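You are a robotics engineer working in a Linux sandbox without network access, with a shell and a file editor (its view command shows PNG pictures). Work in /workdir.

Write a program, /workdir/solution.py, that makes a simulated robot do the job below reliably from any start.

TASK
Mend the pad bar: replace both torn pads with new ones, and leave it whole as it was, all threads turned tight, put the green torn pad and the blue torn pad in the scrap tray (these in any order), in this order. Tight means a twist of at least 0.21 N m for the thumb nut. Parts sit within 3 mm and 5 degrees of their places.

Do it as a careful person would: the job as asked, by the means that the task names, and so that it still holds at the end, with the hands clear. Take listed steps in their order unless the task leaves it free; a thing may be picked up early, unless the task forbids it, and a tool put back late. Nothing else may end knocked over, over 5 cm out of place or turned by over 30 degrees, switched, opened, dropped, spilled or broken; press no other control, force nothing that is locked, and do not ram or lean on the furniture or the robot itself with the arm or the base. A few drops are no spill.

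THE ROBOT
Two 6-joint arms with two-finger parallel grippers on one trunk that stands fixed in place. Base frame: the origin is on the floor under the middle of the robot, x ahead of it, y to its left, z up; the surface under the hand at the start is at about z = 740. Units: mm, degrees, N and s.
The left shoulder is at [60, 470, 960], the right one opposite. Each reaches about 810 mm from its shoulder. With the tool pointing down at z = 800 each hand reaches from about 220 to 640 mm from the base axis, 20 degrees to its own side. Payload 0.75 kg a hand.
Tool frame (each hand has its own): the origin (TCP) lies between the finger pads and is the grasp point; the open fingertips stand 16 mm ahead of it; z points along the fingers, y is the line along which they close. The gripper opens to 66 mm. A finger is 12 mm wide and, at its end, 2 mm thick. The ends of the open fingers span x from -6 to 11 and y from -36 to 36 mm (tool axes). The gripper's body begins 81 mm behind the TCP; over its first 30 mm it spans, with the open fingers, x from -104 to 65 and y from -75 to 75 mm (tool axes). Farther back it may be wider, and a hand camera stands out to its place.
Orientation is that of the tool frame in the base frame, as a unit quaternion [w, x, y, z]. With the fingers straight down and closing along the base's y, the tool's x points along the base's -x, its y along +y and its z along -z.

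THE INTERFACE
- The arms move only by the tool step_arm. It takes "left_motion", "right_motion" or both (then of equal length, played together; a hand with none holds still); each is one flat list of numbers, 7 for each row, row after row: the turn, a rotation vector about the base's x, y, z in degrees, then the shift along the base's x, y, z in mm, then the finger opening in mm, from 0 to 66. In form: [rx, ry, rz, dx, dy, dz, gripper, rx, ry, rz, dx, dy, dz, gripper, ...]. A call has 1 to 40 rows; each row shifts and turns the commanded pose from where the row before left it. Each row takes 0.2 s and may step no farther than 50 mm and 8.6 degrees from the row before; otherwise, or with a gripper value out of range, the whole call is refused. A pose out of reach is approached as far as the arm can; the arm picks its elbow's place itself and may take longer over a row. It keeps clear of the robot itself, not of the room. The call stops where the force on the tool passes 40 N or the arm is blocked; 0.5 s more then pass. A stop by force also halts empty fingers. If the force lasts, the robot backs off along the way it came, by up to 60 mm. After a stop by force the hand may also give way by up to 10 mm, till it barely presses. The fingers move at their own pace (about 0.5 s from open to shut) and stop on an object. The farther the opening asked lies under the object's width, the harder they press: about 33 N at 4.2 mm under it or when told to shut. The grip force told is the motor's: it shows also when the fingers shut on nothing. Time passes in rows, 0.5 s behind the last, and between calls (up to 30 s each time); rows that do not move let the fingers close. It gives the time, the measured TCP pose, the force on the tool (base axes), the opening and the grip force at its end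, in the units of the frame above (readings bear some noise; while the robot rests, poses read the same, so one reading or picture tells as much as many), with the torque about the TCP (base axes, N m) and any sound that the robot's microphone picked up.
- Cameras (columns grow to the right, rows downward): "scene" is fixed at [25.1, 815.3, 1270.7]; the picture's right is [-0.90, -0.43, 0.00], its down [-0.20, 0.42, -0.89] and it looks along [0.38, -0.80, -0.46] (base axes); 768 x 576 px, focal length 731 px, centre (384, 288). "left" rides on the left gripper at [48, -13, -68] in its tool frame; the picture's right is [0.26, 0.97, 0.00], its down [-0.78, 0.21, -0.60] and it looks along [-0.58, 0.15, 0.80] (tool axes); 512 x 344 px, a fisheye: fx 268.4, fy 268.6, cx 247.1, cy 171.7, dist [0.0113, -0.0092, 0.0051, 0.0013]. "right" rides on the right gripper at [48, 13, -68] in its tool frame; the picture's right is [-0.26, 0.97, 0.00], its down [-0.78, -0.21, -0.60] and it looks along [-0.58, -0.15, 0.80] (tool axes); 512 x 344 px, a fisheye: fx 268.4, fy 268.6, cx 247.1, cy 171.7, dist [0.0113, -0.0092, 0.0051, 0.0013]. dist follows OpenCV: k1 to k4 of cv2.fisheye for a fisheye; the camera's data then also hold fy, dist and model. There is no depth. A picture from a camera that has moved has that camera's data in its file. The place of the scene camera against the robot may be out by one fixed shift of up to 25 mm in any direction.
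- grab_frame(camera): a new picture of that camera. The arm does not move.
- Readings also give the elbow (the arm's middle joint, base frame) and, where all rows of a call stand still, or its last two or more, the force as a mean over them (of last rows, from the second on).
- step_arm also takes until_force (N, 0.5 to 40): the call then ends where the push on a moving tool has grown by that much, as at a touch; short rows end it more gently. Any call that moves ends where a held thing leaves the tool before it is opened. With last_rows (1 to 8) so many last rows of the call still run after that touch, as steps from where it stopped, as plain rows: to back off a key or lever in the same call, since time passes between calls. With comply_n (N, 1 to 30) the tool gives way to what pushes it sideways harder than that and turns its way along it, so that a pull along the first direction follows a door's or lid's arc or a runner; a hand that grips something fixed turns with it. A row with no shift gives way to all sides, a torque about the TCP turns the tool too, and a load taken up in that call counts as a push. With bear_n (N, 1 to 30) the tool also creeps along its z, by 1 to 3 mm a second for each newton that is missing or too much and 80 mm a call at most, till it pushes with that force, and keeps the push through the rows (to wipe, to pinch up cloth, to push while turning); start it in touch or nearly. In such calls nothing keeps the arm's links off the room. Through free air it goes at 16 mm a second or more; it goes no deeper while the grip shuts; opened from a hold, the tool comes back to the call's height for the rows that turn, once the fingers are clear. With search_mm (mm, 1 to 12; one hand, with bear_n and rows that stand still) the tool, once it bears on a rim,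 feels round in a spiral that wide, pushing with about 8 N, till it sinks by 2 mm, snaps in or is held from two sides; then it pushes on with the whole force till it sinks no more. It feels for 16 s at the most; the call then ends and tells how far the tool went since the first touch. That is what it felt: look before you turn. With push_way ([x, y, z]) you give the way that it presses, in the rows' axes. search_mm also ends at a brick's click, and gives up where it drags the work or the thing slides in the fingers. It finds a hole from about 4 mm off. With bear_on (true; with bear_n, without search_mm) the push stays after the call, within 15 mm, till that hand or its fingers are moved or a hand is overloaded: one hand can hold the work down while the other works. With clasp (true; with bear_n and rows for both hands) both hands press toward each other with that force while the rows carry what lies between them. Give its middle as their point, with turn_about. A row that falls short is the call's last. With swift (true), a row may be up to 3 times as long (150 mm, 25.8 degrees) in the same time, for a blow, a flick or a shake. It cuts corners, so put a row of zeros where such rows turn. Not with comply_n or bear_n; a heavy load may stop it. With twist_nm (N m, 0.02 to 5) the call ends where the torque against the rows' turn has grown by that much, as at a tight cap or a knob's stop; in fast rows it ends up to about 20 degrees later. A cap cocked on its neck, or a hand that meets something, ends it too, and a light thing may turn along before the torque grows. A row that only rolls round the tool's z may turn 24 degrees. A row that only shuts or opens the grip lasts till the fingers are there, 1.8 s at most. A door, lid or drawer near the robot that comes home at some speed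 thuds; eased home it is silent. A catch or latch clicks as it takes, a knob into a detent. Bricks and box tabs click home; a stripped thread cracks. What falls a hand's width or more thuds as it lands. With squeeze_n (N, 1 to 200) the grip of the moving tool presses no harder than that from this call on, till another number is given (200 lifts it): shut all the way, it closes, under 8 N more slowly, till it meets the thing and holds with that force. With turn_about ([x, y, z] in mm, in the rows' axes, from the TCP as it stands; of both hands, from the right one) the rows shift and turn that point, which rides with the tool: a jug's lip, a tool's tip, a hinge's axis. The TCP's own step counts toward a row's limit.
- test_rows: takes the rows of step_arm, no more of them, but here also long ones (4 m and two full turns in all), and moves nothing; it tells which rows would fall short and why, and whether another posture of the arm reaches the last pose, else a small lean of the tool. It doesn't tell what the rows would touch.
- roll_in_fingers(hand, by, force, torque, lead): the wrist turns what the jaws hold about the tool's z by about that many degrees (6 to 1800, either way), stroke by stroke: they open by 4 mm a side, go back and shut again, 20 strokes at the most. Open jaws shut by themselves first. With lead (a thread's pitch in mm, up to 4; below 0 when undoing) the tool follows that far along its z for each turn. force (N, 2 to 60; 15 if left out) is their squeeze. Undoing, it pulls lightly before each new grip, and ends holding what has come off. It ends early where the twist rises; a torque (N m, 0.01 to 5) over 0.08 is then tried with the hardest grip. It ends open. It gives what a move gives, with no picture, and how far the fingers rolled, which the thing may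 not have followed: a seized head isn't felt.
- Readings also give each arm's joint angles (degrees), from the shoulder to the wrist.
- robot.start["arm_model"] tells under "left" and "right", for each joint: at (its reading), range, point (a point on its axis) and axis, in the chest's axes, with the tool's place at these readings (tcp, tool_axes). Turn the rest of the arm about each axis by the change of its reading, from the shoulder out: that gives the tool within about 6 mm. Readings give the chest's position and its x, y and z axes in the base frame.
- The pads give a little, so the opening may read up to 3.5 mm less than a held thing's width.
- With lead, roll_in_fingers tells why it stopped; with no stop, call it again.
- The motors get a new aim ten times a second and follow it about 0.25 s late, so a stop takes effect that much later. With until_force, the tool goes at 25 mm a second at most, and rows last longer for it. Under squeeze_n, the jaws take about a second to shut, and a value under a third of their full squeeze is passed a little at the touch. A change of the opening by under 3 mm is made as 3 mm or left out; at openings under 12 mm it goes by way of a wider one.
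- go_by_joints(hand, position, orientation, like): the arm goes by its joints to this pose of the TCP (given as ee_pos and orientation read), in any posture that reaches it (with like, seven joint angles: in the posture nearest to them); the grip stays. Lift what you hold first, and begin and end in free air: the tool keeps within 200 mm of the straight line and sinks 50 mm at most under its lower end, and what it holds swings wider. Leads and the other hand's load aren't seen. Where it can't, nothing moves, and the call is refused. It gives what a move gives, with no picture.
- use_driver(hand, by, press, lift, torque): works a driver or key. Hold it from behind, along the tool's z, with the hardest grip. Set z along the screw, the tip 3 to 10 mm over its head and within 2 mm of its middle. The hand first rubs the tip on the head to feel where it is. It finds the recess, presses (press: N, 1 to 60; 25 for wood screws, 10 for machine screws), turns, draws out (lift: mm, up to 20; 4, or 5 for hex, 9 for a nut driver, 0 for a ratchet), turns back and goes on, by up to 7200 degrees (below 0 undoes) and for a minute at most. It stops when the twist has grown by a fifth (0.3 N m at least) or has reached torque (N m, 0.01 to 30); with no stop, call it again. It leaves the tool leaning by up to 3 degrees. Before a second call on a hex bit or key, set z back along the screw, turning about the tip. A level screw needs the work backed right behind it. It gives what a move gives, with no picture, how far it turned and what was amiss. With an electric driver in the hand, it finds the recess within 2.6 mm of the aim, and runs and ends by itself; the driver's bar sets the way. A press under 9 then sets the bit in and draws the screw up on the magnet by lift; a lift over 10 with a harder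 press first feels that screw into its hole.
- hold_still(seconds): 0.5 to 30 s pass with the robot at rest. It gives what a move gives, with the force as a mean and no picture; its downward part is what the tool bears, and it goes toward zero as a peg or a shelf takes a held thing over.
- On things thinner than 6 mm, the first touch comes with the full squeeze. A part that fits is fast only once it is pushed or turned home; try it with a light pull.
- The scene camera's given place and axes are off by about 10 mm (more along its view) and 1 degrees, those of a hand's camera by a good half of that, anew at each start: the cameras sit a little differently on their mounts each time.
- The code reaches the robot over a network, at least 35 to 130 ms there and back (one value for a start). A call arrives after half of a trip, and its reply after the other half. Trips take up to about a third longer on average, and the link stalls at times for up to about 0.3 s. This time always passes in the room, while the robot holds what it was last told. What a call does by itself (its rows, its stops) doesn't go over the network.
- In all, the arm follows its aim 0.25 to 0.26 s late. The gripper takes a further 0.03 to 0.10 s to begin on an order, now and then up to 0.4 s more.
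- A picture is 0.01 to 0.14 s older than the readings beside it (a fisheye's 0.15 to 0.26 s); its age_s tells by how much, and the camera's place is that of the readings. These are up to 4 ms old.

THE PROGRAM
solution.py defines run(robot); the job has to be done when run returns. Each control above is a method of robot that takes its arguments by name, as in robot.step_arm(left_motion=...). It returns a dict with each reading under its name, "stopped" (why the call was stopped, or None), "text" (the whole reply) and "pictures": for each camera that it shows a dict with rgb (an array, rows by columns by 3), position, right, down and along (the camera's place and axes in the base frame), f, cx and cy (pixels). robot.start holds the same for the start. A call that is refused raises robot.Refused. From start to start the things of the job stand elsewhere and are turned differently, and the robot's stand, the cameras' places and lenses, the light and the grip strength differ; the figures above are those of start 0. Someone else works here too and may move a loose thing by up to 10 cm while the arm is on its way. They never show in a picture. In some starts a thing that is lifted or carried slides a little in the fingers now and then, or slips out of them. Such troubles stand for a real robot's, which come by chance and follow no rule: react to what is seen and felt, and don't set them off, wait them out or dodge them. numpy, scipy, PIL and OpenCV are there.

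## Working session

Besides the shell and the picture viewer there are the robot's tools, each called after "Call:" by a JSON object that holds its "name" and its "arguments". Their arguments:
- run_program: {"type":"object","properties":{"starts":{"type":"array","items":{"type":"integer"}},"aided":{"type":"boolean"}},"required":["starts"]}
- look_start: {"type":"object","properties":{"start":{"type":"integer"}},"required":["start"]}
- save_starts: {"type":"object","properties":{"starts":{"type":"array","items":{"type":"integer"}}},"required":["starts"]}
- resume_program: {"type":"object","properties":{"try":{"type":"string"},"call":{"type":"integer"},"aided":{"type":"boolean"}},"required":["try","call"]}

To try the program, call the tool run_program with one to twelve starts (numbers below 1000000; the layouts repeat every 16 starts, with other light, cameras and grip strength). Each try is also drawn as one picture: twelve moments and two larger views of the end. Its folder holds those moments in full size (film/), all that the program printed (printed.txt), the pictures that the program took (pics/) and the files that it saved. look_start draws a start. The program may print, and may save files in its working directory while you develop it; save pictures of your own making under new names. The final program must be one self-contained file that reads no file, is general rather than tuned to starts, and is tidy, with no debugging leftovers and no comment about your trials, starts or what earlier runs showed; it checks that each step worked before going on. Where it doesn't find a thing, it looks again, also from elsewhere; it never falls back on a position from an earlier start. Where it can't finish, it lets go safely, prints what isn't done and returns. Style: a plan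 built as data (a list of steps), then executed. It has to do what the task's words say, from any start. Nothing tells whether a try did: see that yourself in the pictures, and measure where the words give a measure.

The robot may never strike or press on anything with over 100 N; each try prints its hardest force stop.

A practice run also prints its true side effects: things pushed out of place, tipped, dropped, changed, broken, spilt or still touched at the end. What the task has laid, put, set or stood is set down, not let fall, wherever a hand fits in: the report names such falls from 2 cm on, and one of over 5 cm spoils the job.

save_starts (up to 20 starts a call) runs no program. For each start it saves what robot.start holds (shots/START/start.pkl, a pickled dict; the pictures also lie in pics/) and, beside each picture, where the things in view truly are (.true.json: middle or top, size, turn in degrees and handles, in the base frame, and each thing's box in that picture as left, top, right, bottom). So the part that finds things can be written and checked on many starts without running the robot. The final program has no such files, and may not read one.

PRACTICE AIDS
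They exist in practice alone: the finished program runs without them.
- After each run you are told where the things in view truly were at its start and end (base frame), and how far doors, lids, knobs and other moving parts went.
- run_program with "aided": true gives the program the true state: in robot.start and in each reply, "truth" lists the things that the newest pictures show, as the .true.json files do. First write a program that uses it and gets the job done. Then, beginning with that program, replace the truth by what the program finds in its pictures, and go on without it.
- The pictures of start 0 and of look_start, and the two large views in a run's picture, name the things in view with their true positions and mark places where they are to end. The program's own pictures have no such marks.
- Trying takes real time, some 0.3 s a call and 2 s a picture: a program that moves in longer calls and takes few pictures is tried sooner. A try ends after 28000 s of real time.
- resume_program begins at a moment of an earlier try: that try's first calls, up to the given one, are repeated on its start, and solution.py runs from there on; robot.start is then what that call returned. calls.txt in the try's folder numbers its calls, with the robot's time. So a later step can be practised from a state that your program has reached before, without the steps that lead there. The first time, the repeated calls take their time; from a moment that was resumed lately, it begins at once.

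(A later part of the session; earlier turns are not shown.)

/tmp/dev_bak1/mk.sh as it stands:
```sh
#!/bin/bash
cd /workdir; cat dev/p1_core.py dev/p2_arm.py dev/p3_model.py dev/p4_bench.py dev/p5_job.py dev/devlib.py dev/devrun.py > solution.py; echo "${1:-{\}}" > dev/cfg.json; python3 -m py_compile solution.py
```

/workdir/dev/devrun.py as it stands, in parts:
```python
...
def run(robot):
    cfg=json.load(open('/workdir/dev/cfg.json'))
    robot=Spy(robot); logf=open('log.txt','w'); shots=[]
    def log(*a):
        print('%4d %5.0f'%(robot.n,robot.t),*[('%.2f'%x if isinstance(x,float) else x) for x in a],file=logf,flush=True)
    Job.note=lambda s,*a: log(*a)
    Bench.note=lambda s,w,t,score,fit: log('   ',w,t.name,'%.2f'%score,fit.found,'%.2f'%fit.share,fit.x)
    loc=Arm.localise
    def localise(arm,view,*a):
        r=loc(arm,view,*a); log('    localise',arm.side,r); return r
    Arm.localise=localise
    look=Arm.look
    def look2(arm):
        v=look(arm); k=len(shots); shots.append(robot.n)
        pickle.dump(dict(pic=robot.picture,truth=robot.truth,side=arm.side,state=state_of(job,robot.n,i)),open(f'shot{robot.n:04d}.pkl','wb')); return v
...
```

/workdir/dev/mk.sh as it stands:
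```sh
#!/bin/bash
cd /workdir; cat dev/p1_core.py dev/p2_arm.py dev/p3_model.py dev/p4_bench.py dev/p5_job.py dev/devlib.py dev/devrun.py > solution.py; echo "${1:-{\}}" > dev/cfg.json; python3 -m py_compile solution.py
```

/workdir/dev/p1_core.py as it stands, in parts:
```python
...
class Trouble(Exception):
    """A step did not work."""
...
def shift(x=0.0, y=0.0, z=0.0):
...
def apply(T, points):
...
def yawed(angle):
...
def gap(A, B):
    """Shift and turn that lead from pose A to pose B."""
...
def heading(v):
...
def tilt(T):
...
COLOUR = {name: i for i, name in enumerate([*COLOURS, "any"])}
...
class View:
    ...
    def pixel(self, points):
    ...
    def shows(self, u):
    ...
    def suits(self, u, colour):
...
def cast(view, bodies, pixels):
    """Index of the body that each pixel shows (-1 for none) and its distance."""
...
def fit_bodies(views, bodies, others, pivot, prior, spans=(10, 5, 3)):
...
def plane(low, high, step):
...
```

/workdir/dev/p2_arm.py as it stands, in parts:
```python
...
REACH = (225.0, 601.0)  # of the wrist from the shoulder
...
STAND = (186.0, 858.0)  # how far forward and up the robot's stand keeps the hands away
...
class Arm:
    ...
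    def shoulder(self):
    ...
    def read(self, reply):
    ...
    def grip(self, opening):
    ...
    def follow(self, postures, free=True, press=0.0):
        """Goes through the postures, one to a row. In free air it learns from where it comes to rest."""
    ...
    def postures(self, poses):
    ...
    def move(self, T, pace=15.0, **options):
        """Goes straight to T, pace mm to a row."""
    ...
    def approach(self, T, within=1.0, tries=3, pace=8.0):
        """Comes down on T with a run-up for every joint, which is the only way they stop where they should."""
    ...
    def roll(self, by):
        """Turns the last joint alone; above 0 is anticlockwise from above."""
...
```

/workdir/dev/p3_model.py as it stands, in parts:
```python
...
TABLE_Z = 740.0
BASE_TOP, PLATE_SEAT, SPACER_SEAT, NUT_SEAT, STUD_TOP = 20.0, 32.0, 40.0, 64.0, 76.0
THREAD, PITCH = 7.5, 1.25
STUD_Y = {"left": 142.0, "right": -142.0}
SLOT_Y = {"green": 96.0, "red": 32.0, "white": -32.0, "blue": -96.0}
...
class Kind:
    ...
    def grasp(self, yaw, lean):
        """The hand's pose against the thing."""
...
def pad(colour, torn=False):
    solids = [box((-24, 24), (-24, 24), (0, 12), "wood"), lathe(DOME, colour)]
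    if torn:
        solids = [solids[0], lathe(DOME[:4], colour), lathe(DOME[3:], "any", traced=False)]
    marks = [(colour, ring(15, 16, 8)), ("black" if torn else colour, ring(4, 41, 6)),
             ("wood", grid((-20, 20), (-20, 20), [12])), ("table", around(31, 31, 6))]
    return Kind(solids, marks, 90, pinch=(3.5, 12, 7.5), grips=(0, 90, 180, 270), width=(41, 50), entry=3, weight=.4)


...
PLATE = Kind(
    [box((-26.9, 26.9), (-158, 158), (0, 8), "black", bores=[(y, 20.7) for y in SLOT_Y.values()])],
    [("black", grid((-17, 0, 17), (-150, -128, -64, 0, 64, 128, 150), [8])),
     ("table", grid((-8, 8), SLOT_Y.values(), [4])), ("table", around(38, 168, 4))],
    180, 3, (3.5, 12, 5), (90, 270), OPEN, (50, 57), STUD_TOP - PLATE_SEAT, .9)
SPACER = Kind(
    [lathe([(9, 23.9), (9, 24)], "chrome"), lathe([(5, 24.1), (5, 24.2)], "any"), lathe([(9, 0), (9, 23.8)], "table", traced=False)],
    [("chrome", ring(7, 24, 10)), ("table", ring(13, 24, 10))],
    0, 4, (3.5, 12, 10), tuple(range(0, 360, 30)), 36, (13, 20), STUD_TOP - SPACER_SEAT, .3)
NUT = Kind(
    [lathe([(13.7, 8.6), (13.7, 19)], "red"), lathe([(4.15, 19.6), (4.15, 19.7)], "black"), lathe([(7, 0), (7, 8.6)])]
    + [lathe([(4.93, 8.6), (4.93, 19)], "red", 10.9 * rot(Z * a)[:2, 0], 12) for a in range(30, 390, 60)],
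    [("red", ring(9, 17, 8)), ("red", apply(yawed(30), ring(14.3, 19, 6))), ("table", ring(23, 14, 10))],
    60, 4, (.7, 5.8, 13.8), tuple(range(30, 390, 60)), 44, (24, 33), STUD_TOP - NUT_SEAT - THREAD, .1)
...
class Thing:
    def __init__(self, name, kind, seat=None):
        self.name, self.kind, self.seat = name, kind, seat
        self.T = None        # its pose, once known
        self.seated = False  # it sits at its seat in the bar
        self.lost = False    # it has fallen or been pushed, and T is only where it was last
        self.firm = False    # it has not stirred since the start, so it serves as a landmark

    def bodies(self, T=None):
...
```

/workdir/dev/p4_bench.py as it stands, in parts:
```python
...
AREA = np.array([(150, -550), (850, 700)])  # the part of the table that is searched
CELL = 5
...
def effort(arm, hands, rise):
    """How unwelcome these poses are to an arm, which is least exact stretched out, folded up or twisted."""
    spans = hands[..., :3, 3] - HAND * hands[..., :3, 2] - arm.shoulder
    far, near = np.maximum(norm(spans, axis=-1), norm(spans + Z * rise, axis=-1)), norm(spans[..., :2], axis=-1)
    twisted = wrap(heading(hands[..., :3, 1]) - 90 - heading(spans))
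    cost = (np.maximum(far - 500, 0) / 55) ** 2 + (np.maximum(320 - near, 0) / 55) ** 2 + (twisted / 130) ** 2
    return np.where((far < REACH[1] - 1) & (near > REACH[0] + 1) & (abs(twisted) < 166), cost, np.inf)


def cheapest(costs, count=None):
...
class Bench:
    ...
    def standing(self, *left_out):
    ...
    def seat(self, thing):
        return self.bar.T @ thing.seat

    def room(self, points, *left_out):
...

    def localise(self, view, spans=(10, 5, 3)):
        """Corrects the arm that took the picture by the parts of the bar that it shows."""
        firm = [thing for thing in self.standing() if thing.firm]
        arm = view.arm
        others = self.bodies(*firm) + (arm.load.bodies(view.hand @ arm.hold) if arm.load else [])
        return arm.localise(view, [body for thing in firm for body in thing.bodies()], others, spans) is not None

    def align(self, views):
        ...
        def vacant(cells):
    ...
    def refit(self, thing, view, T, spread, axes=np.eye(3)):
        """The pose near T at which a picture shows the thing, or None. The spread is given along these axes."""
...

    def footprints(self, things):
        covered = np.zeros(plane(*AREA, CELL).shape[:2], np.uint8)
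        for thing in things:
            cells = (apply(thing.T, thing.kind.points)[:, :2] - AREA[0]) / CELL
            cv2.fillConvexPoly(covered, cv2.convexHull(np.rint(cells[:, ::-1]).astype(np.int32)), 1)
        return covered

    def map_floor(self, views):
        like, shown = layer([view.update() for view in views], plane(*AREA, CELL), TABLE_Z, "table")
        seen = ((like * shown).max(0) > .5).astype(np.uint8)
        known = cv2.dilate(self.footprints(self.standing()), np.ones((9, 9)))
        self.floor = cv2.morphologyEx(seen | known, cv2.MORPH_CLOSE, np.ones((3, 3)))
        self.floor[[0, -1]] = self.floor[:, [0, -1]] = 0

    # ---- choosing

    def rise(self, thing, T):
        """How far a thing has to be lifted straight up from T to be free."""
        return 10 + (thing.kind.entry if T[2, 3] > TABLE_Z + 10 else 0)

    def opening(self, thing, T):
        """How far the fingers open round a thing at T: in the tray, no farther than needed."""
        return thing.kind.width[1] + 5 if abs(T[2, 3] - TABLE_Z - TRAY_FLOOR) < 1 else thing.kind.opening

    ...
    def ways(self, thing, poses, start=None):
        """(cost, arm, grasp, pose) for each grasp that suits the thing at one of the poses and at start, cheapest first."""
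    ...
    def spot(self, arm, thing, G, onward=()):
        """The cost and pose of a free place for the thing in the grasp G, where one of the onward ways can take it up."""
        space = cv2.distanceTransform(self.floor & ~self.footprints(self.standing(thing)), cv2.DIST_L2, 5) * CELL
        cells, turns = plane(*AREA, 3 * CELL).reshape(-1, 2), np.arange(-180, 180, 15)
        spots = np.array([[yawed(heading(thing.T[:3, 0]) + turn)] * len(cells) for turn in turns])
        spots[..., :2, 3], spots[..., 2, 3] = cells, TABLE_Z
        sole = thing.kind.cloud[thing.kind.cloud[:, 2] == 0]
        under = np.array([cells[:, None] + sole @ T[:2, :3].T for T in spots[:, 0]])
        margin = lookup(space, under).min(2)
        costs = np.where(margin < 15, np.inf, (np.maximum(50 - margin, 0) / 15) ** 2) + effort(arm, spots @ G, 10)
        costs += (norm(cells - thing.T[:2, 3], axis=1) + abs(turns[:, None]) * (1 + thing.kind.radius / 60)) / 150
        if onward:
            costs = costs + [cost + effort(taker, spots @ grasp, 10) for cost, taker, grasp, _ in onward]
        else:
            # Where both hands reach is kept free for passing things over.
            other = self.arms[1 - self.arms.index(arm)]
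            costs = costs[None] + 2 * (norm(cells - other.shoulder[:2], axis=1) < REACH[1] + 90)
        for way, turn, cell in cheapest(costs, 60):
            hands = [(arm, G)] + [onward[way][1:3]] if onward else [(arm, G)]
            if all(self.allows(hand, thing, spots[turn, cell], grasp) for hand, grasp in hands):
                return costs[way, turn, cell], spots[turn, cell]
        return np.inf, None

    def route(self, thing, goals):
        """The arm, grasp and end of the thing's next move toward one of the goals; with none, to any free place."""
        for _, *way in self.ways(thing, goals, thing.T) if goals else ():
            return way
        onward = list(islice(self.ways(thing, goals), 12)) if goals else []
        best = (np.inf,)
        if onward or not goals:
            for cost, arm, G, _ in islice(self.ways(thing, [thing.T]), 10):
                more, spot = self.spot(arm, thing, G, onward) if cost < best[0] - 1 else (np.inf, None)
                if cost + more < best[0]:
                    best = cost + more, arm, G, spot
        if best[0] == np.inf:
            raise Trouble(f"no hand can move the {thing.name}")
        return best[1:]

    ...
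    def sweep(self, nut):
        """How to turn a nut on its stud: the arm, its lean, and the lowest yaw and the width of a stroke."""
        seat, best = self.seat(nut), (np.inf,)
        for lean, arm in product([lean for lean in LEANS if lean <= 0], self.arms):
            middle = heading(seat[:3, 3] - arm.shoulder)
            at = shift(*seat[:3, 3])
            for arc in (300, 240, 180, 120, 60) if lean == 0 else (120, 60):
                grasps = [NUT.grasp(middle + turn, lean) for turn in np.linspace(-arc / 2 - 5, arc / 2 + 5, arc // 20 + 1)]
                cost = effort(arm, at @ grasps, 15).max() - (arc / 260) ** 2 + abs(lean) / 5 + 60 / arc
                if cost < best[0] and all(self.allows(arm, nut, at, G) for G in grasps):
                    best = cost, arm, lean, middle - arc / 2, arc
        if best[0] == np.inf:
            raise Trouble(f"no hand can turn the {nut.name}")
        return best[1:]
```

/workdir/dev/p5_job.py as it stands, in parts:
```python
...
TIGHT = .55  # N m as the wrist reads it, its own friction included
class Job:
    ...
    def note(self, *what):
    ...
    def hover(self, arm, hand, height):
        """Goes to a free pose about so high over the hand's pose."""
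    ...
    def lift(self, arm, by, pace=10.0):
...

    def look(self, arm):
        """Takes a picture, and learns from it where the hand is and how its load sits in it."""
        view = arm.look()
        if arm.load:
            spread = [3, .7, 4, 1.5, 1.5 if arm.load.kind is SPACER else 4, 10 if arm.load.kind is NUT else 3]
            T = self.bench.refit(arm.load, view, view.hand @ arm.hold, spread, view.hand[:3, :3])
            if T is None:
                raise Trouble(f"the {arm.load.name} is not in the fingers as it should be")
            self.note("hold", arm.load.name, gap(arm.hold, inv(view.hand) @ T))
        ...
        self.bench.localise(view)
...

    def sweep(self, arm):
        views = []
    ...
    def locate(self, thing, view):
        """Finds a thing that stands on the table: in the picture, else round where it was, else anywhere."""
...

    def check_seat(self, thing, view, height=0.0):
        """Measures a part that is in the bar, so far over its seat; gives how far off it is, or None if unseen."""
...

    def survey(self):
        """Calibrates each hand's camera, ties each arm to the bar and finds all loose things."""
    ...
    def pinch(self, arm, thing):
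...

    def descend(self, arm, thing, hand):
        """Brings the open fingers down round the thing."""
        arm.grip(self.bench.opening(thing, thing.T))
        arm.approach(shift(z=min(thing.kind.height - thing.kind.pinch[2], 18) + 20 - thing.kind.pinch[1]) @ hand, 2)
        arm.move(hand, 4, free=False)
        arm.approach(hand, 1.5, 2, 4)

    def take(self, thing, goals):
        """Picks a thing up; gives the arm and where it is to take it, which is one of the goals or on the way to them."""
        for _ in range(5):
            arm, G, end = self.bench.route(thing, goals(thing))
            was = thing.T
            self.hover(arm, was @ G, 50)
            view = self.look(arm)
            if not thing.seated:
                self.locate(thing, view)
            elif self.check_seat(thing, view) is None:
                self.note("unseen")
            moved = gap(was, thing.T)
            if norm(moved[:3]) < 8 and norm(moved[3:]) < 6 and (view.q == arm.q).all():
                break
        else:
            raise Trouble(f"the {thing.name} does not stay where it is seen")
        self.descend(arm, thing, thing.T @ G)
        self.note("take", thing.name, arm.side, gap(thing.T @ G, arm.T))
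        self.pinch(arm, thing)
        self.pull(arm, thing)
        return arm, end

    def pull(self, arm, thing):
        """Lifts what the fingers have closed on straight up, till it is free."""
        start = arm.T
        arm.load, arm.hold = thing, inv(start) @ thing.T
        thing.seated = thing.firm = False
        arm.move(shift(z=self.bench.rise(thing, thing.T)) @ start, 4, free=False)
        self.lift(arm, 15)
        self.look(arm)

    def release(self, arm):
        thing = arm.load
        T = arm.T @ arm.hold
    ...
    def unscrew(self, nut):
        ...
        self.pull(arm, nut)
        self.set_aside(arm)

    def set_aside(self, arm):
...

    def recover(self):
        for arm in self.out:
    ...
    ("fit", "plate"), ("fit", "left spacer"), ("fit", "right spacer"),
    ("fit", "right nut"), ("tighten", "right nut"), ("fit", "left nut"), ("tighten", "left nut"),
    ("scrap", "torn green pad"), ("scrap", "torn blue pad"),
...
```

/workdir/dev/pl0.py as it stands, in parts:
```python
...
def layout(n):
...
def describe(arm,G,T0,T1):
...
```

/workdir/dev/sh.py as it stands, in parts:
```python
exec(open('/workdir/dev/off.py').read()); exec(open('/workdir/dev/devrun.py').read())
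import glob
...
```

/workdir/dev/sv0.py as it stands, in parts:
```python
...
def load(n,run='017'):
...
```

```bash
cd /workdir; cat runs/035_start44/printed.txt; grep -e TRY -e hold runs/035_start44/log.txt | cut -c1-230
```

```text
 304   502 hold new blue pad [ 1.16  0.36  1.29 -0.08  0.89 -0.15]
 307   508 hold new blue pad [ 0.11 -0.02 -0.02 -0.04 -0.14  0.02]
 315   519 hold new blue pad [-0.77  0.14  0.22 -0.45 -1.7  -0.22]
 315   519 TRY (-1, -1) [-0.95 -1.05] [2. 0.] [3.27 4.68 0.83] [-0.67 -2.01  1.43] [-0.81 -2.54 -3.45] seen [-0.21 -3.42 -2.57 -1.45  0.05  0.15] (array([-1., -0.,  0.]), 0)
 318   522 hold new blue pad [ 0.8  -0.15 -0.14  0.45  1.78  0.17]
 324   530 hold new blue pad [ 0.18 -0.15 -0.14  0.35  0.95 -0.06]
 324   530 TRY (-1, -1) [-0.95 -1.05] [-1.47  1.35] [0.48 5.59 1.56] [-1.09 -1.03  4.47] [-1.09 -2.38  1.24] seen [-0.8  -2.78  1.66  0.8   0.21  0.49] (array([-1., -2.,  5.]), 0)
 327   532 hold new blue pad [-0.1  -0.    0.05  0.12 -0.24  0.09]
 334   542 hold new blue pad [-0.69  0.26  0.12 -0.78 -1.52 -0.31]
 334   542 TRY (-1, -1) [-0.95 -1.05] [ 0.17 -1.99] [2.43 1.42 1.48] [-0.46 -1.62  1.68] [-0.44 -2.35 -2.63] seen [-0.04 -3.11 -2.28 -1.48 -0.49  0.8 ] (array([-1., -0.,  0.]), 1)
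 337   544 hold new blue pad [ 0.82 -0.04 -0.42  0.24  1.7   0.31]
 343   552 hold new blue pad [-0.79  0.03  0.36 -0.26 -1.62 -0.38]
 343   552 TRY (-1, -1) [-0.95 -1.05] [1.22 1.59] [2.76 6.89 1.8 ] [-0.32 -0.51  1.73] [-0.16 -2.49 -2.24] seen [ 0.04 -3.44 -2.14 -1.87 -0.22  0.4 ] (array([-1., -0.,  1.]), 1)
 346   555 hold new blue pad [ 0.81 -0.01 -0.41  0.19  1.64  0.37]
 353   564 hold new blue pad [ 0.96  0.15 -0.59 -0.01  2.49  0.56]
 353   564 TRY (-1, -1) [-0.95 -1.05] [-1.97 -0.35] [-0.01  3.64  1.6 ] [-0.64  0.67  2.16] [-0.33 -0.85  1.31] seen [-0.02 -0.1   1.62  2.49 -0.52  0.27] (array([-1.,  1.,  4.]), 1)
 356   567 hold new blue pad [-0.93 -0.21  0.54  0.23 -1.81 -0.61]
 362   574 hold new blue pad [-0.54 -0.11  0.25 -0.08 -1.05 -0.78]
 362   574 TRY (-1, -1) [-0.95 -1.05] [ 1.69 -1.07] [3.88 1.98 1.8 ] [ 0.9  -1.93  1.61] [ 0.34 -2.56 -2.59] seen [ 0.26 -3.19 -2.29 -1.07  0.21  0.93] (array([ 0., -0.,  0.]), 0)
 365   577 hold new blue pad [ 0.56  0.02 -0.15  0.28  1.14  0.82]
 371   584 hold new blue pad [ 0.16 -0.01 -0.12  0.04  0.38 -0.03]
 371   584 TRY (-1, -1) [-0.95 -1.05] [-0.52  1.93] [0.29 5.85 1.76] [0.48 5.34 1.76] [-0.85 -0.18  1.5 ] seen [-0.5  -0.64  2.1  -0.02 -0.11  0.29] (array([-1.,  1.,  5.]), 1)
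 374   587 hold new blue pad [-0.12  0.03  0.03 -0.08 -0.27 -0.  ]
 380   595 hold new blue pad [-0.71  0.15  0.29 -0.43 -1.48 -0.16]
 380   595 TRY (-1, -1) [-0.95 -1.05] [-0.92 -1.78] [1.64 2.15 1.66] [-0.38 -0.87  1.8 ] [-0.62 -2.51 -2.52] seen [-0.58 -3.31 -2.21 -1.23 -0.31  0.46] (array([-2., -0.,  0.]), 0)
 383   598 hold new blue pad [ 0.71 -0.13 -0.25  0.38  1.44  0.1 ]
 389   605 hold new blue pad [-0.73  0.09  0.27 -0.34 -1.47 -0.28]
 389   605 TRY (-1, -1) [-0.95 -1.05] [1.88 0.69] [2.74 4.87 1.51] [1.67 3.2  1.49] [-0.6  -2.46 -2.71] seen [-0.45 -3.41 -2.43 -1.37  0.12  0.68] (array([-1., -0.,  0.]), 0)
 392   608 hold new blue pad [ 0.79 -0.1  -0.3   0.36  1.6   0.32]
 398   615 hold new blue pad [-0.7   0.17  0.07 -0.33 -0.64 -0.  ]
 398   615 TRY (-1, -1) [-0.95 -1.05] [-1.85  0.76] [-0.93  4.39  1.46] [-0.79  2.8   1.51] [-0.96  0.3   0.77] seen [-0.48 -0.61  1.41 -0.75 -0.2   0.63] (array([-1.,  2.,  4.]), 0)
 401   618 hold new blue pad [ 0.73 -0.15 -0.29  0.34  1.47 -0.07]
```

```bash
cd /workdir; cp -r dev /tmp/dev_bak1; python3 - <<'E'
p='dev/p4_bench.py'; s=open(p).read()
s=s.replace('''    cost = (np.maximum(far - 500, 0) / 55) ** 2 + (np.maximum(320 - near, 0) / 55) ** 2 + (twisted / 130) ** 2
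    return np.where((far < REACH[1] - 1) & (near > REACH[0] + 1) & (abs(twisted) < 166), cost, np.inf)
''','''    cost = (np.maximum(far - 500, 0) / 55) ** 2 + (np.maximum(320 - near, 0) / 55) ** 2 + (twisted / 130) ** 2
    cost += (np.maximum(STAND[0] + 90 - hands[..., 0, 3], 0) / 25) ** 2
    return np.where((far < REACH[1] - 1) & (near > REACH[0] + 1) & (abs(twisted) < 166), cost, np.inf)
''')
s=s.replace('''    def localise(self, view, spans=(10, 5, 3)):
        """Corrects the arm that took the picture by the parts of the bar that it shows."""
        firm = [thing for thing in self.standing() if thing.firm]
        arm = view.arm
        others = self.bodies(*firm) + (arm.load.bodies(view.hand @ arm.hold) if arm.load else [])
        return arm.localise(view, [body for thing in firm for body in thing.bodies()], others, spans) is not None
''','''    def landmarks(self, view):
        """The bodies whose places are sure, and all others."""
        firm, arm = [thing for thing in self.standing() if thing.firm], view.arm
        return ([body for thing in firm for body in thing.bodies()],
                self.bodies(*firm) + (arm.load.bodies(view.hand @ arm.hold) if arm.load else []))

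    def localise(self, view, spans=(10, 5, 3)):
        """Corrects the arm that took the picture by the parts of the bar that it shows."""
        return view.arm.localise(view, *self.landmarks(view), spans) is not None

    def flex(self, view):
        """The motion from where a hand is read to where the bar shows it. In contact, an arm bends beyond its motors."""
        fit = fit_bodies([view], *self.landmarks(view), view.hand[:3, 3], [3, 3, 3, 1, 1, 1], (20, 10, 5, 3, 3))
        self.note("flex", self.bar, 0, fit)
        if fit.found < 30 or fit.share < .4:
            raise Trouble("the bar is not to be seen")
        return inv(fit.D)
''')
s=s.replace('''    # ---- choosing
''','''    def vacant(self, view, thing, T):
        """Whether a picture shows bare table round a place for the thing. What is not bare is taken off the map."""
        cells = plane(*AREA, CELL)
        near = cv2.dilate(self.footprints([thing], T), np.ones((7, 7))) > 0
        u = view.pixel(np.c_[cells[near], np.full(near.sum(), TABLE_Z)])
        covered = view.shows(u) & (cast(view, self.bodies(), u)[0] < 0) & (view.suits(u, COLOUR["table"]) < .1)
        self.note("vacant", thing, float(covered.sum()), None)
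        if covered.sum() > 12:
            self.floor[near] &= ~covered
        return covered.sum() <= 12

    # ---- choosing
''')
s=s.replace('''    def footprints(self, things):
''','''    def footprints(self, things, T=None):
''').replace('''(apply(thing.T, thing.kind.points)[:, :2] - AREA[0]) / CELL''','''(apply(thing.T if T is None else T, thing.kind.points)[:, :2] - AREA[0]) / CELL''')
open(p,'w').write(s)

p='dev/p3_model.py'; s=open(p).read()
s=s.replace("THREAD, PITCH = 7.5, 1.25\n","THREAD, TURNS = 7.5, 2350.0  # how far a nut rises, and by how many degrees it turns, from tight to free\n")
s=s.replace("""        self.firm = False    # it has not stirred since the start, so it serves as a landmark
""","""        self.firm = False    # its pose is sure, so it serves as a landmark
        self.undone = 0.0    # the degrees by which a nut on its stud is short of tight
""")
s=s.replace("width=(41, 50), entry=3,","width=(41, 50), entry=4,")
open(p,'w').write(s)

p='dev/p5_job.py'; s=open(p).read()
a=s.index('    def look(self, arm):'); b=s.index('    def sweep(self, arm):')
s=s[:a]+'''    def held(self, arm, view):
        """The pose of the load in the fingers, as a picture shows it."""
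        thing = arm.load
        spread = [3, .7, 4, 1.5, 1.5 if thing.kind is SPACER else 4, 10 if thing.kind is NUT else 3]
        T = self.bench.refit(thing, view, view.hand @ arm.hold, spread, view.hand[:3, :3])
        if T is None:
            raise Trouble(f"the {thing.name} is not in the fingers as it should be")
        self.note("hold", thing.name, gap(arm.hold, inv(view.hand) @ T))
        return inv(view.hand) @ T

    def look(self, arm):
        """Takes a picture in free air, and learns from it where the hand is and how its load sits in it."""
        view = arm.look()
        if arm.load:
            arm.hold = self.held(arm, view)
        self.bench.localise(view)
        return view

    def gauge(self, arm):
        """The pose of a load that may be touching the bar."""
        view = arm.look()
        arm.hold = self.held(arm, view)
        return self.bench.flex(view) @ view.hand @ arm.hold

'''+s[b:]
a=s.index('    def check_seat('); b=s.index('    def survey(self):')
s=s[:a]+'''    def check_seat(self, thing, view):
        """Measures a part in the bar; gives whether it sits as it should."""
        kind, seat = thing.kind, self.bench.seat(thing)
        T = self.bench.refit(thing, view, thing.T, [1.5, 1.5, 3, 2, 2, 10 if kind is NUT else 1.5])
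        if T is None:
            thing.lost, thing.seated, thing.firm = True, False, False
            raise Trouble(f"the {thing.name} is not in the bar")
        off = T[:3, 3] - seat[:3, 3]
        self.note("seat", thing.name, off, tilt(T))
        thing.seated = norm(off[:2]) < 2 and off[2] < 2.2 and tilt(T) < 1 + 60 / kind.radius
        thing.T = shift(*T[:2, 3], seat[2, 3]) @ yawed(heading(T[:3, 0])) if thing.seated else T
        return thing.seated

'''+s[b:]
a=s.index('    def descend('); b=s.index('    def recover(self):')
s=s[:a]+'''    def descend(self, arm, thing, hand):
        """Brings the open fingers down round the thing."""
        arm.grip(self.bench.opening(thing, thing.T))
        arm.approach(shift(z=min(thing.kind.height - thing.kind.pinch[2], 18) + 20 - thing.kind.pinch[1]) @ hand, 2)
        arm.move(hand, 4, free=False)
        arm.approach(hand, 1.5, 2, 4)
        if norm(arm.p - hand[:3, 3]) > 4:
            raise Trouble(f"the fingers do not get round the {thing.name}")

    def take(self, thing, goals):
        """Picks a thing up; gives the arm and where it is to take it, which is one of the goals or on the way to them."""
        for _ in range(5):
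            arm, G, end = self.bench.route(thing, goals(thing))
            was = thing.T
            self.hover(arm, was @ G, 50)
            view = self.look(arm)
            if was[2, 3] > TABLE_Z + 10:
                self.check_seat(thing, view)
            else:
                self.locate(thing, view)
            moved = gap(was, thing.T)
            if norm(moved[:3]) < 8 and norm(moved[3:]) < 6 and (view.q == arm.q).all():
                break
        else:
            raise Trouble(f"the {thing.name} does not stay where it is seen")
        self.descend(arm, thing, thing.T @ G)
        self.note("take", thing.name, arm.side, gap(thing.T @ G, arm.T))
        self.pinch(arm, thing)
        if not self.pull(arm, thing):
            self.release(arm)
            raise Trouble(f"the {thing.name} is stuck")
        return arm, end

    def pull(self, arm, thing):
        """Lifts what the fingers have closed on straight up, till it is free; lowers it again if it sticks."""
        start, rise = arm.T, self.bench.rise(thing, thing.T)
        arm.load, arm.hold, thing.firm = thing, inv(start) @ thing.T, False
        for height in {PLATE.entry: (14, rise), NUT.entry: (rise,)}.get(rise - 10, ()):
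            arm.move(shift(z=height) @ start, 3, free=False)
            T = self.gauge(arm)
            self.note("pull", height, gap(thing.T, T))
            if T[2, 3] - thing.T[2, 3] < height - 9 or tilt(T) > 2 + 150 / thing.kind.radius:
                arm.move(shift(z=-2) @ start, 3, free=False)
                return False
        thing.seated = False
        if arm.p[2] < start[2, 3] + rise - 4:
            arm.move(shift(z=rise) @ start, 4, free=False)
        self.lift(arm, 15)
        self.look(arm)
        return True

    def release(self, arm):
        thing, arm.load = arm.load, None
        arm.grip(self.bench.opening(thing, thing.T))
        arm.move(shift(z=15) @ arm.T, 5, free=False)
        self.lift(arm, 35)

    def set_down(self, arm, goal):
        thing = arm.load
        self.hover(arm, goal @ inv(arm.hold), 45)
        view = self.look(arm)
        if goal[2, 3] == TABLE_Z and not self.bench.vacant(view, thing, goal):
            raise Trouble(f"something stands where the {thing.name} was to go")
        hand = goal @ inv(arm.hold)
        arm.approach(shift(z=8) @ hand, 2.5)
        arm.move(shift(z=-2.5) @ hand, 2.5, free=False)
        self.note("down", thing.name, gap(hand, arm.T), arm.force)
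        if arm.p[2] - hand[2, 3] > 5:
            raise Trouble(f"the {thing.name} does not get down to its place")
        thing.T = goal
        self.release(arm)

    def park(self, arm, spot=None):
        """Sets the load down on the table, at a free place if none is given."""
        thing = arm.load
        if spot is None:
            spot = self.bench.spot(arm, thing, inv(arm.hold))[1]
        if spot is None:
            raise Trouble(f"there is no place for the {thing.name}")
        self.set_down(arm, spot)
        self.locate(thing, self.look(arm))

    def bring(self, thing, goals):
        """Picks a thing up in a grasp that reaches one of the goals, passing it over the table if need be."""
        for _ in range(4):
            arm, end = self.take(thing, goals)
            if end[2, 3] > TABLE_Z:
                return arm, end
            self.park(arm, end)
        raise Trouble(f"the {thing.name} cannot be brought any nearer")

    def insert(self, arm, goal):
        """Lowers the load into its seat, lifting it and aiming anew whenever it lands on a rim."""
        thing, entry, aim = arm.load, arm.load.kind.entry, np.zeros(2)
        self.hover(arm, goal @ inv(arm.hold), max(entry + 15, 40))
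        for _ in range(16):
            self.look(arm)
            hand = shift(*aim) @ goal @ inv(arm.hold)
            arm.approach(shift(z=entry + 2.5) @ hand, .6, 4)
            before = gap(hand, arm.T)
            for height in (entry - 8, -4) if entry > 8 else (-4,):
                arm.move(shift(z=height) @ hand, 2 if arm.p[2] > hand[2, 3] + entry - 2 else 4, free=False)
                T = self.gauge(arm)
                self.note("insert", thing.name, before[:3], gap(hand, arm.T)[:3], gap(goal, T))
                if T[2, 3] - goal[2, 3] > max(height + 4.5, 2) or tilt(T) > 1 + 130 / thing.kind.radius:
                    break
            else:
                thing.T = shift(*goal[:3, 3]) @ yawed(heading(T[:3, 0]))
                return self.release(arm)
            aim = np.clip(aim - .4 * (T - goal)[:2, 3], -1.5, 1.5)
            arm.move(shift(z=entry + 12) @ hand, 4, free=False)
        raise Trouble(f"the {thing.name} does not go in")

    # ---- nuts

    def strokes(self, nut, way):
        """Grips a nut on its stud again and again; the way is 1 to undo it and -1 to do it up.

        Each time it yields the arm, a function that turns the nut by so many degrees, and the most that it may turn.
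        """
        arm, lean, low, arc = self.bench.sweep(nut)
        first, last = (low, low + arc)[::way]

        def hand(yaw):
            return shift(*self.bench.seat(nut)[:3, 3] - 3 * Z) @ NUT.grasp(yaw, lean)

        def swing(by):
            nonlocal yaw
            if lean:
                steps = np.linspace(yaw, yaw + by, int(abs(by) / 7.5) + 2)[1:]
                arm.follow(arm.postures([hand(step) for step in steps]), free=False)
            else:
                arm.roll(by)
            yaw += by

        def turn(by):
            swing(way * by)
            nut.undone = min(max(nut.undone + way * by, 0), 2 * TURNS)

        self.hover(arm, hand(first + way * 30), 45)
        self.check_seat(nut, self.look(arm))
        yaw = first + way * (way * (heading(nut.T[:3, 0]) + 30 - first) % 60)
        nut.firm = False
        self.descend(arm, nut, hand(yaw))
        for _ in range(int(2 * TURNS / arc)):
            self.pinch(arm, nut)
            nut.T = self.bench.seat(nut) @ yawed(yaw - 30 - heading(self.bench.bar.T[:3, 0]))
            yield arm, turn, abs(last - yaw)
            arm.grip(NUT.opening)
            swing(first - yaw)
            arm.approach(hand(yaw), 2, 2)
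        raise Trouble(f"the {nut.name} turns and turns")

    def unscrew(self, nut):
        if not nut.seated:
            return
        for arm, turn, arc in self.strokes(nut, 1):
            turn(arc)
            nut.T = self.bench.seat(nut) @ yawed(heading(arm.T[:3, 1]) - 120 - heading(self.bench.bar.T[:3, 0]))
            self.note("undo", nut.undone, arm.width, arm.p - self.bench.seat(nut)[:3, 3], arm.torque)
            if nut.undone > TURNS + 30:
                if self.pull(arm, nut):
                    return self.park(arm)
                arm.load = None

    def screw(self, nut, short=0):
        """Does a nut up till it is tight, or till it is so many degrees short of that."""
        for arm, turn, arc in self.strokes(nut, -1):
            torques = []
            while arc > 1 and arm.torque < TIGHT and (nut.undone > short or not short):
                step = min(6 if arm.torque > .3 else 20, arc)
                turn(step)
                arc -= step
                torques.append(arm.torque)
            self.note("screw", nut.undone, arm.width, arm.p - self.bench.seat(nut)[:3, 3], np.array(torques))
            if arc > 1 or arm.torque >= TIGHT:
                break
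        nut.undone *= arm.torque < TIGHT
        nut.T = self.bench.seat(nut) @ yawed(heading(arm.T[:3, 1]) - 120 - heading(self.bench.bar.T[:3, 0]))
        arm.load = nut
        self.release(arm)
        if not self.check_seat(nut, self.look(arm)):
            nut.undone += (nut.T - self.bench.seat(nut))[2, 3] / THREAD * TURNS
            raise Trouble(f"the {nut.name} has not gone down")

    # ---- the steps

    def remove(self, thing):
        if thing.T[2, 3] > TABLE_Z + 10:
            self.park(*self.take(thing, lambda _: []))

    def fit(self, thing):
        thing.undone = TURNS if thing.kind is NUT else 0
        arm, end = self.bring(thing, self.bench.seats)
        self.insert(arm, end)
        if not self.check_seat(thing, self.look(arm)):
            raise Trouble(f"the {thing.name} does not sit right")
        thing.firm = thing.kind not in (NUT, SPACER)

    def start(self, nut):
        """One nut alone, done up tight, would lever the plate's other end up."""
        self.screw(nut, short=TURNS / 3)

    def scrap(self, thing):
        arm, end = self.bring(thing, self.bench.tray_places)
        self.set_down(arm, end)

'''+s[b:]
s=s.replace("                self.set_aside(arm)\n","                self.park(arm)\n")
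s=s.replace('''("fit", "right nut"), ("tighten", "right nut"), ("fit", "left nut"), ("tighten", "left nut"),''','''("fit", "right nut"), ("start", "right nut"), ("fit", "left nut"), ("screw", "left nut"), ("screw", "right nut"),''')
open(p,'w').write(s)

p='dev/p4_bench.py'; s=open(p).read()
s=s.replace('''        return self.bar.T @ thing.seat
''','''        return shift(z=min(thing.undone / TURNS, 1) * THREAD) @ self.bar.T @ thing.seat
''')
s=s.replace('''        seat, best = self.seat(nut), (np.inf,)''','''        seat, best = self.bar.T @ nut.seat, (np.inf,)''')
open(p,'w').write(s)
p='dev/devrun.py'; s=open(p).read()
s=s.replace("""lambda s,w,t,score,fit: log('   ',w,t.name,'%.2f'%score,fit.found,'%.2f'%fit.share,fit.x)""","""lambda s,w,t,score,fit: log('   ',w,t.name,'%.2f'%score,*((fit.found,'%.2f'%fit.share,fit.x) if fit else ()))""")
open(p,'w').write(s)
E
sed -i 's/^TN=.*$/TN={"plate":"clamp plate","spacer":"steel spacer","nut":"thumb nut"}/' dev/sh.py
dev/mk.sh; cd dev; time python3 pl0.py 0,1,2,3,5,6,8,9,10,11,13 1
```

```text
0 27s new blue pad: r lean+0 span417>515 (285,-10) + l lean+0 span532>526 (435,104) | torn green pad: l lean+0 span286>519 (285,5) + r lean+0 span528>534 (499,-169) | torn blue pad: l lean+0 span533>502 (285,20) + r lean+8 span514>553 (499,-92)
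1 21s right spacer: l lean+14 span547>355 (330,170) | new green pad: l lean+20 span566>437 (485,296) | right spacer: l lean+14 span355>547 (485,58) | right nut: l lean+8 span368>568 (485,58) | torn green pad: l lean+0 span321>520 (285,5) + r lean+0 span528>495 (465,-190) | torn blue pad: l lean+0 span545>518 (285,5) + r lean+0 span528>429 (408,-224)
2 12s right spacer: r lean+8 span545>438 (390,-145) | plate: l lean+8 span580>321 (270,200) | torn blue pad: r lean+14 span567>516 (540,-205) | new blue pad: r lean+8 span439>582 (485,-46) | plate: l lean+8 span321>580 (485,50) | right spacer: r lean+8 span438>544 (485,-92) | torn green pad: l lean+0 span368>519 (285,5) + r lean+0 span528>418 (445,-314)
3 19s right spacer: l lean+14 span547>352 (375,230) | new green pad: l lean-25 span567>503 (485,296) | new blue pad: r lean+0 span451>475 (285,-55) + l lean+8 span546>544 (485,104) | right spacer: l lean+14 span348>547 (485,58) | right nut: l lean+8 span418>568 (485,58) | torn green pad: l lean+0 span306>518 (285,5) + r lean+0 span528>576 (549,-169) | torn blue pad: l lean+0 span452>479 (285,50) + r lean+20 span514>552 (560,-103)
5 15s right spacer: r lean+8 span545>364 (315,-175) | torn blue pad: r lean+8 span584>369 (375,-250) | new blue pad: r lean-8 span310>579 (435,4) | right spacer: r lean+8 span364>545 (435,-42) | torn green pad: l lean+0 span311>520 (285,5) + r lean+0 span528>485 (499,-269)
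6 21s new green pad: r lean+32 span384>368 (270,-85) + l lean+8 span567>339 (335,246) | torn green pad: l lean+0 span509>582 (270,-70) + r lean+0 span455>387 (362,-232) | torn blue pad: r lean+20 span586>305 (305,-268)
8 20s right nut arc60 l lean+14 span589>355 (420,290) | right spacer: l lean+14 span584>325 (300,185) | torn blue pad: l lean+8 span584>511 (420,80) | new blue pad: r lean+0 span534>515 (285,-10) + l lean+8 span511>584 (535,104) | right spacer: l lean+20 span322>564 (535,58) | right nut: l lean+20 span356>562 (535,58) | torn green pad: l lean+0 span528>493 (315,50) + r lean+20 span511>581 (610,-169) | torn blue pad: r lean+32 span569>566 (610,-103)
9 13s FAIL no hand can move the new green pad
10 24s right nut arc60 l lean+25 span588>423 (420,125) | right spacer: l lean+32 span558>353 (420,200) | torn blue pad: l lean+20 span588>509 (615,365) | new green pad: r lean+0 span543>462 (285,-70) + l lean+8 span560>514 (535,246) | new blue pad: r lean+0 span476>477 (315,-70) + l lean+20 span530>588 (535,54) | right spacer: l lean+32 span353>558 (535,8) | right nut: l lean+32 span409>559 (535,8) | torn green pad: l lean+0 span372>506 (285,20) + r lean+8 span519>584 (599,-219) | torn blue pad: l lean+0 span567>507 (315,35) + r lean+14 span520>579 (599,-153)
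11 17s torn green pad: l lean+0 span265>552 (270,-40) + r lean+0 span481>487 (449,-181)
13 12s right nut arc60 r lean+8 span582>471 (420,-130) | right spacer: r lean+14 span558>499 (495,-145) | torn blue pad: r lean+20 span587>352 (330,-175) | new green pad: r lean+14 span575>460 (270,-10) + l lean+0 span526>507 (485,196) | new blue pad: l lean+20 span471>581 (485,4) | right spacer: r lean+14 span495>558 (485,-42) | right nut: r lean+14 span452>558 (485,-42) | torn green pad: l lean+0 span447>519 (285,5) + r lean+0 span528>424 (469,-367)
real	3m22.290s
user	2m53.519s
sys	0m28.707s
```

```bash
cd /workdir/dev; cat > /tmp/d.py <<'E'
src=open('/workdir/dev/pl0.py').read()
exec(src[:src.index('ims=[]')])
for n in range(16):
    b,pads=layout(n); print(n,b.bar.T[:2,3],[(p[:2,3],round(heading(p[:3,0]))) for p in pads],b.things['tray'].T[:2,3],round(heading(b.things['tray'].T[:3,0])))
b,pads=layout(9); th=b.things
for flip in (1,-1):
  th['new green pad'].T,th['new blue pad'].T=pads[::flip]
  t=th['new green pad']; print(t.T[:2,3],[describe(a,G,t.T,t.T) for c,a,G,T in islice(b.ways(t,[t.T]),10)])
E
python3 /tmp/d.py; python3 pl0.py 9 2 v
```

```text
0 [435. 200.] [(array([280.,  40.]), 159), (array([ 365., -190.]), 163)] [ 510. -125.] -90
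1 [485. 200.] [(array([594., 130.]), 72), (array([407., 136.]), 85)] [ 422. -204.] -149
2 [485.  50.] [(array([377.,  39.]), -57), (array([315., -82.]), -107)] [ 452. -359.] -96
3 [485. 200.] [(array([418., -76.]), -32), (array([ 440., -233.]), 130)] [ 560. -125.] -90
4 [435.  50.] [(array([329., -63.]), 80), (array([ 555., -112.]), -47)] [ 418. -342.] 105
5 [435. 100.] [(array([339., 185.]), -72), (array([ 310., -348.]), -50)] [ 510. -225.] -90
6 [335. 150.] [(array([ 230., -100.]), 135), (array([439., 152.]), -63)] [ 326. -260.] -157
7 [385. 150.] [(array([ 329., -267.]), 145), (array([303.,  79.]), -158)] [ 460. -175.] -90
8 [535. 200.] [(array([401., 183.]), 43), (array([ 476., -139.]), 162)] [ 610. -125.] -90
9 [385.  50.] [(array([ 284., -153.]), -48), (array([512., -85.]), -109)] [ 460. -275.] -90
10 [535. 150.] [(array([448., -95.]), 129), (array([ 470., -235.]), -51)] [ 610. -175.] -90
11 [385. 100.] [(array([297., -62.]), 155), (array([ 256., -304.]), -79)] [ 460. -225.] -90
12 [385. 200.] [(array([255.,  72.]), -86), (array([ 354., -103.]), -65)] [ 460. -125.] -90
13 [485. 100.] [(array([ 591., -150.]), 9), (array([367.,  29.]), 52)] [ 445. -329.] 136
14 [435. 100.] [(array([280.,   6.]), 115), (array([ 367., -260.]), -136)] [ 510. -225.] -90
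15 [385. 100.] [(array([253., -99.]), -2), (array([298., 130.]), -94)] [ 460. -225.] -90
[ 284. -153.] ['r lean+0 span391>391 (284,-153)', 'r lean+0 span388>388 (284,-153)', 'r lean+0 span387>387 (284,-153)', 'r lean-8 span420>420 (284,-153)', 'r lean+8 span362>362 (284,-153)', 'r lean+8 span383>383 (284,-153)', 'r lean-8 span382>382 (284,-153)', 'r lean+8 span394>394 (284,-153)', 'r lean-14 span441>441 (284,-153)', 'r lean+14 span380>380 (284,-153)']
[512. -85.] ['r lean+14 span570>570 (512,-85)', 'r lean-8 span577>577 (512,-85)', 'r lean-14 span567>567 (512,-85)', 'r lean+20 span561>561 (512,-85)', 'r lean-20 span559>559 (512,-85)', 'r lean+25 span553>553 (512,-85)']
9 15s left nut arc300 l lean+0 span431>436 (450,275) | right nut arc300 r lean+0 span501>358 (330,-235) | left spacer: l lean+0 span432>502 (480,200) | right spacer: r lean+0 span503>316 (330,-310) | plate: l lean+0 span534>344 (270,200) | torn green pad: l lean+0 span461>344 (375,335) | torn blue pad: r lean+0 span537>481 (270,-40) | FAIL no hand can move the new green pad
9 15s left nut arc300 l lean+0 span431>436 (450,275) | right nut arc300 r lean+0 span501>358 (330,-235) | left spacer: l lean+0 span432>502 (480,200) | right spacer: r lean+0 span503>316 (330,-310) | plate: l lean+0 span534>344 (270,200) | torn green pad: l lean+0 span461>344 (375,335) | torn blue pad: r lean+0 span537>481 (270,-40) | new green pad: r lean+20 span561>577 (480,20) + l lean+14 span567>426 (385,146) | new blue pad: r lean+0 span391>537 (385,-46) | plate: l lean+0 span344>534 (385,50) | left spacer: l lean+0 span502>432 (385,192) | right spacer: r lean+0 span317>503 (385,-92) | left nut: l lean+0 span436>433 (385,192) | right nut: r lean+0 span358>503 (385,-92) | torn green pad: l lean+0 span344>472 (270,50) + r lean+0 span564>459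 (449,-231) | torn blue pad: r lean+0 span481>445 (471,-308)
```

```bash
cd /workdir; python3 - <<'E'
p='dev/p4_bench.py'; s=open(p).read()
s=s.replace('''            other = self.arms[1 - self.arms.index(arm)]
            costs = costs[None] + 2 * (norm(cells - other.shoulder[:2], axis=1) < REACH[1] + 90)
''','''            other = self.arms[1 - self.arms.index(arm)]
            costs = costs[None] + np.clip(REACH[1] + 90 - norm(under - other.shoulder[:2], axis=3).min(2), 0, 120) / 25
''')
s=s.replace('''            for cost, arm, G, _ in islice(self.ways(thing, [thing.T]), 10):
                more, spot = self.spot(arm, thing, G, onward) if cost < best[0] - 1 else (np.inf, None)
''','''            for count, (cost, arm, G, _) in enumerate(self.ways(thing, [thing.T])):
                if cost + 1 + count > best[0]:
                    break
                more, spot = self.spot(arm, thing, G, onward)
''')
open(p,'w').write(s)
E
dev/mk.sh; cd dev; (python3 pl0.py 0,1,2,3,4,5,6,7 2 > /tmp/a.txt &  python3 pl0.py 8,9,10,11,12,13,14,15 2 > /tmp/b.txt; wait); cat /tmp/a.txt /tmp/b.txt | awk '{n=gsub(/ \+ /,"+"); m=gsub(/lean.(25|32)/,"X"); f=index($0,"FAIL"); printf "%s %s relays %d biglean %d %s; ", $1,$2,n,m,f?substr($0,f):""}'
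```

```text
0 10s relays 2 biglean 1 ; 0 9s relays 2 biglean 1 ; 1 8s relays 2 biglean 0 ; 1 8s relays 2 biglean 0 ; 2 7s relays 1 biglean 0 ; 2 7s relays 1 biglean 0 ; 3 12s relays 3 biglean 1 ; 3 11s relays 3 biglean 1 ; 4 8s relays 1 biglean 0 ; 4 11s relays 2 biglean 0 ; 5 7s relays 1 biglean 0 ; 5 10s relays 2 biglean 0 ; 6 14s relays 2 biglean 1 ; 6 13s relays 2 biglean 1 ; 7 11s relays 3 biglean 0 ; 7 9s relays 2 biglean 0 ; 8 19s relays 3 biglean 1 ; 8 16s relays 3 biglean 1 ; 9 7s relays 2 biglean 0 ; 9 8s relays 2 biglean 0 ; 10 14s relays 4 biglean 4 ; 10 15s relays 4 biglean 4 ; 11 8s relays 1 biglean 0 ; 11 11s relays 2 biglean 0 ; 12 11s relays 3 biglean 0 ; 12 12s relays 3 biglean 0 ; 13 8s relays 2 biglean 0 ; 13 5s relays 1 biglean 0 ; 14 10s relays 1 biglean 1 ; 14 9s relays 2 biglean 1 ; 15 7s relays 2 biglean 0 ; 15 6s relays 1 biglean 0 ; 
```

```bash
cd /workdir; cat > dev/rep.py <<'E'
import sys,glob,re
for d in sorted(glob.glob('/workdir/runs/'+sys.argv[1]+'*')):
    L=open(d+'/log.txt').read().split('\n'); step=''; out=[]; ins=0
    for l in L:
        if '=====' in l: step=l.split('=====')[1].strip()
        if ' insert ' in l: ins+=1
        if 'TROUBLE' in l or 'Error' in l: out.append(f"  [{l.split()[0]}] {step}: {l.split('TROUBLE')[-1].strip()[:90]}")
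    print(d.split('/')[-1],'last:',step,'calls',[l for l in L if l[:5].strip().isdigit()][-1].split()[:2],'inserts',ins); 
    if out: print('\n'.join(out[:int(sys.argv[2]) if len(sys.argv)>2 else 6]))
E
dev/mk.sh
```

```text
(no output)
```

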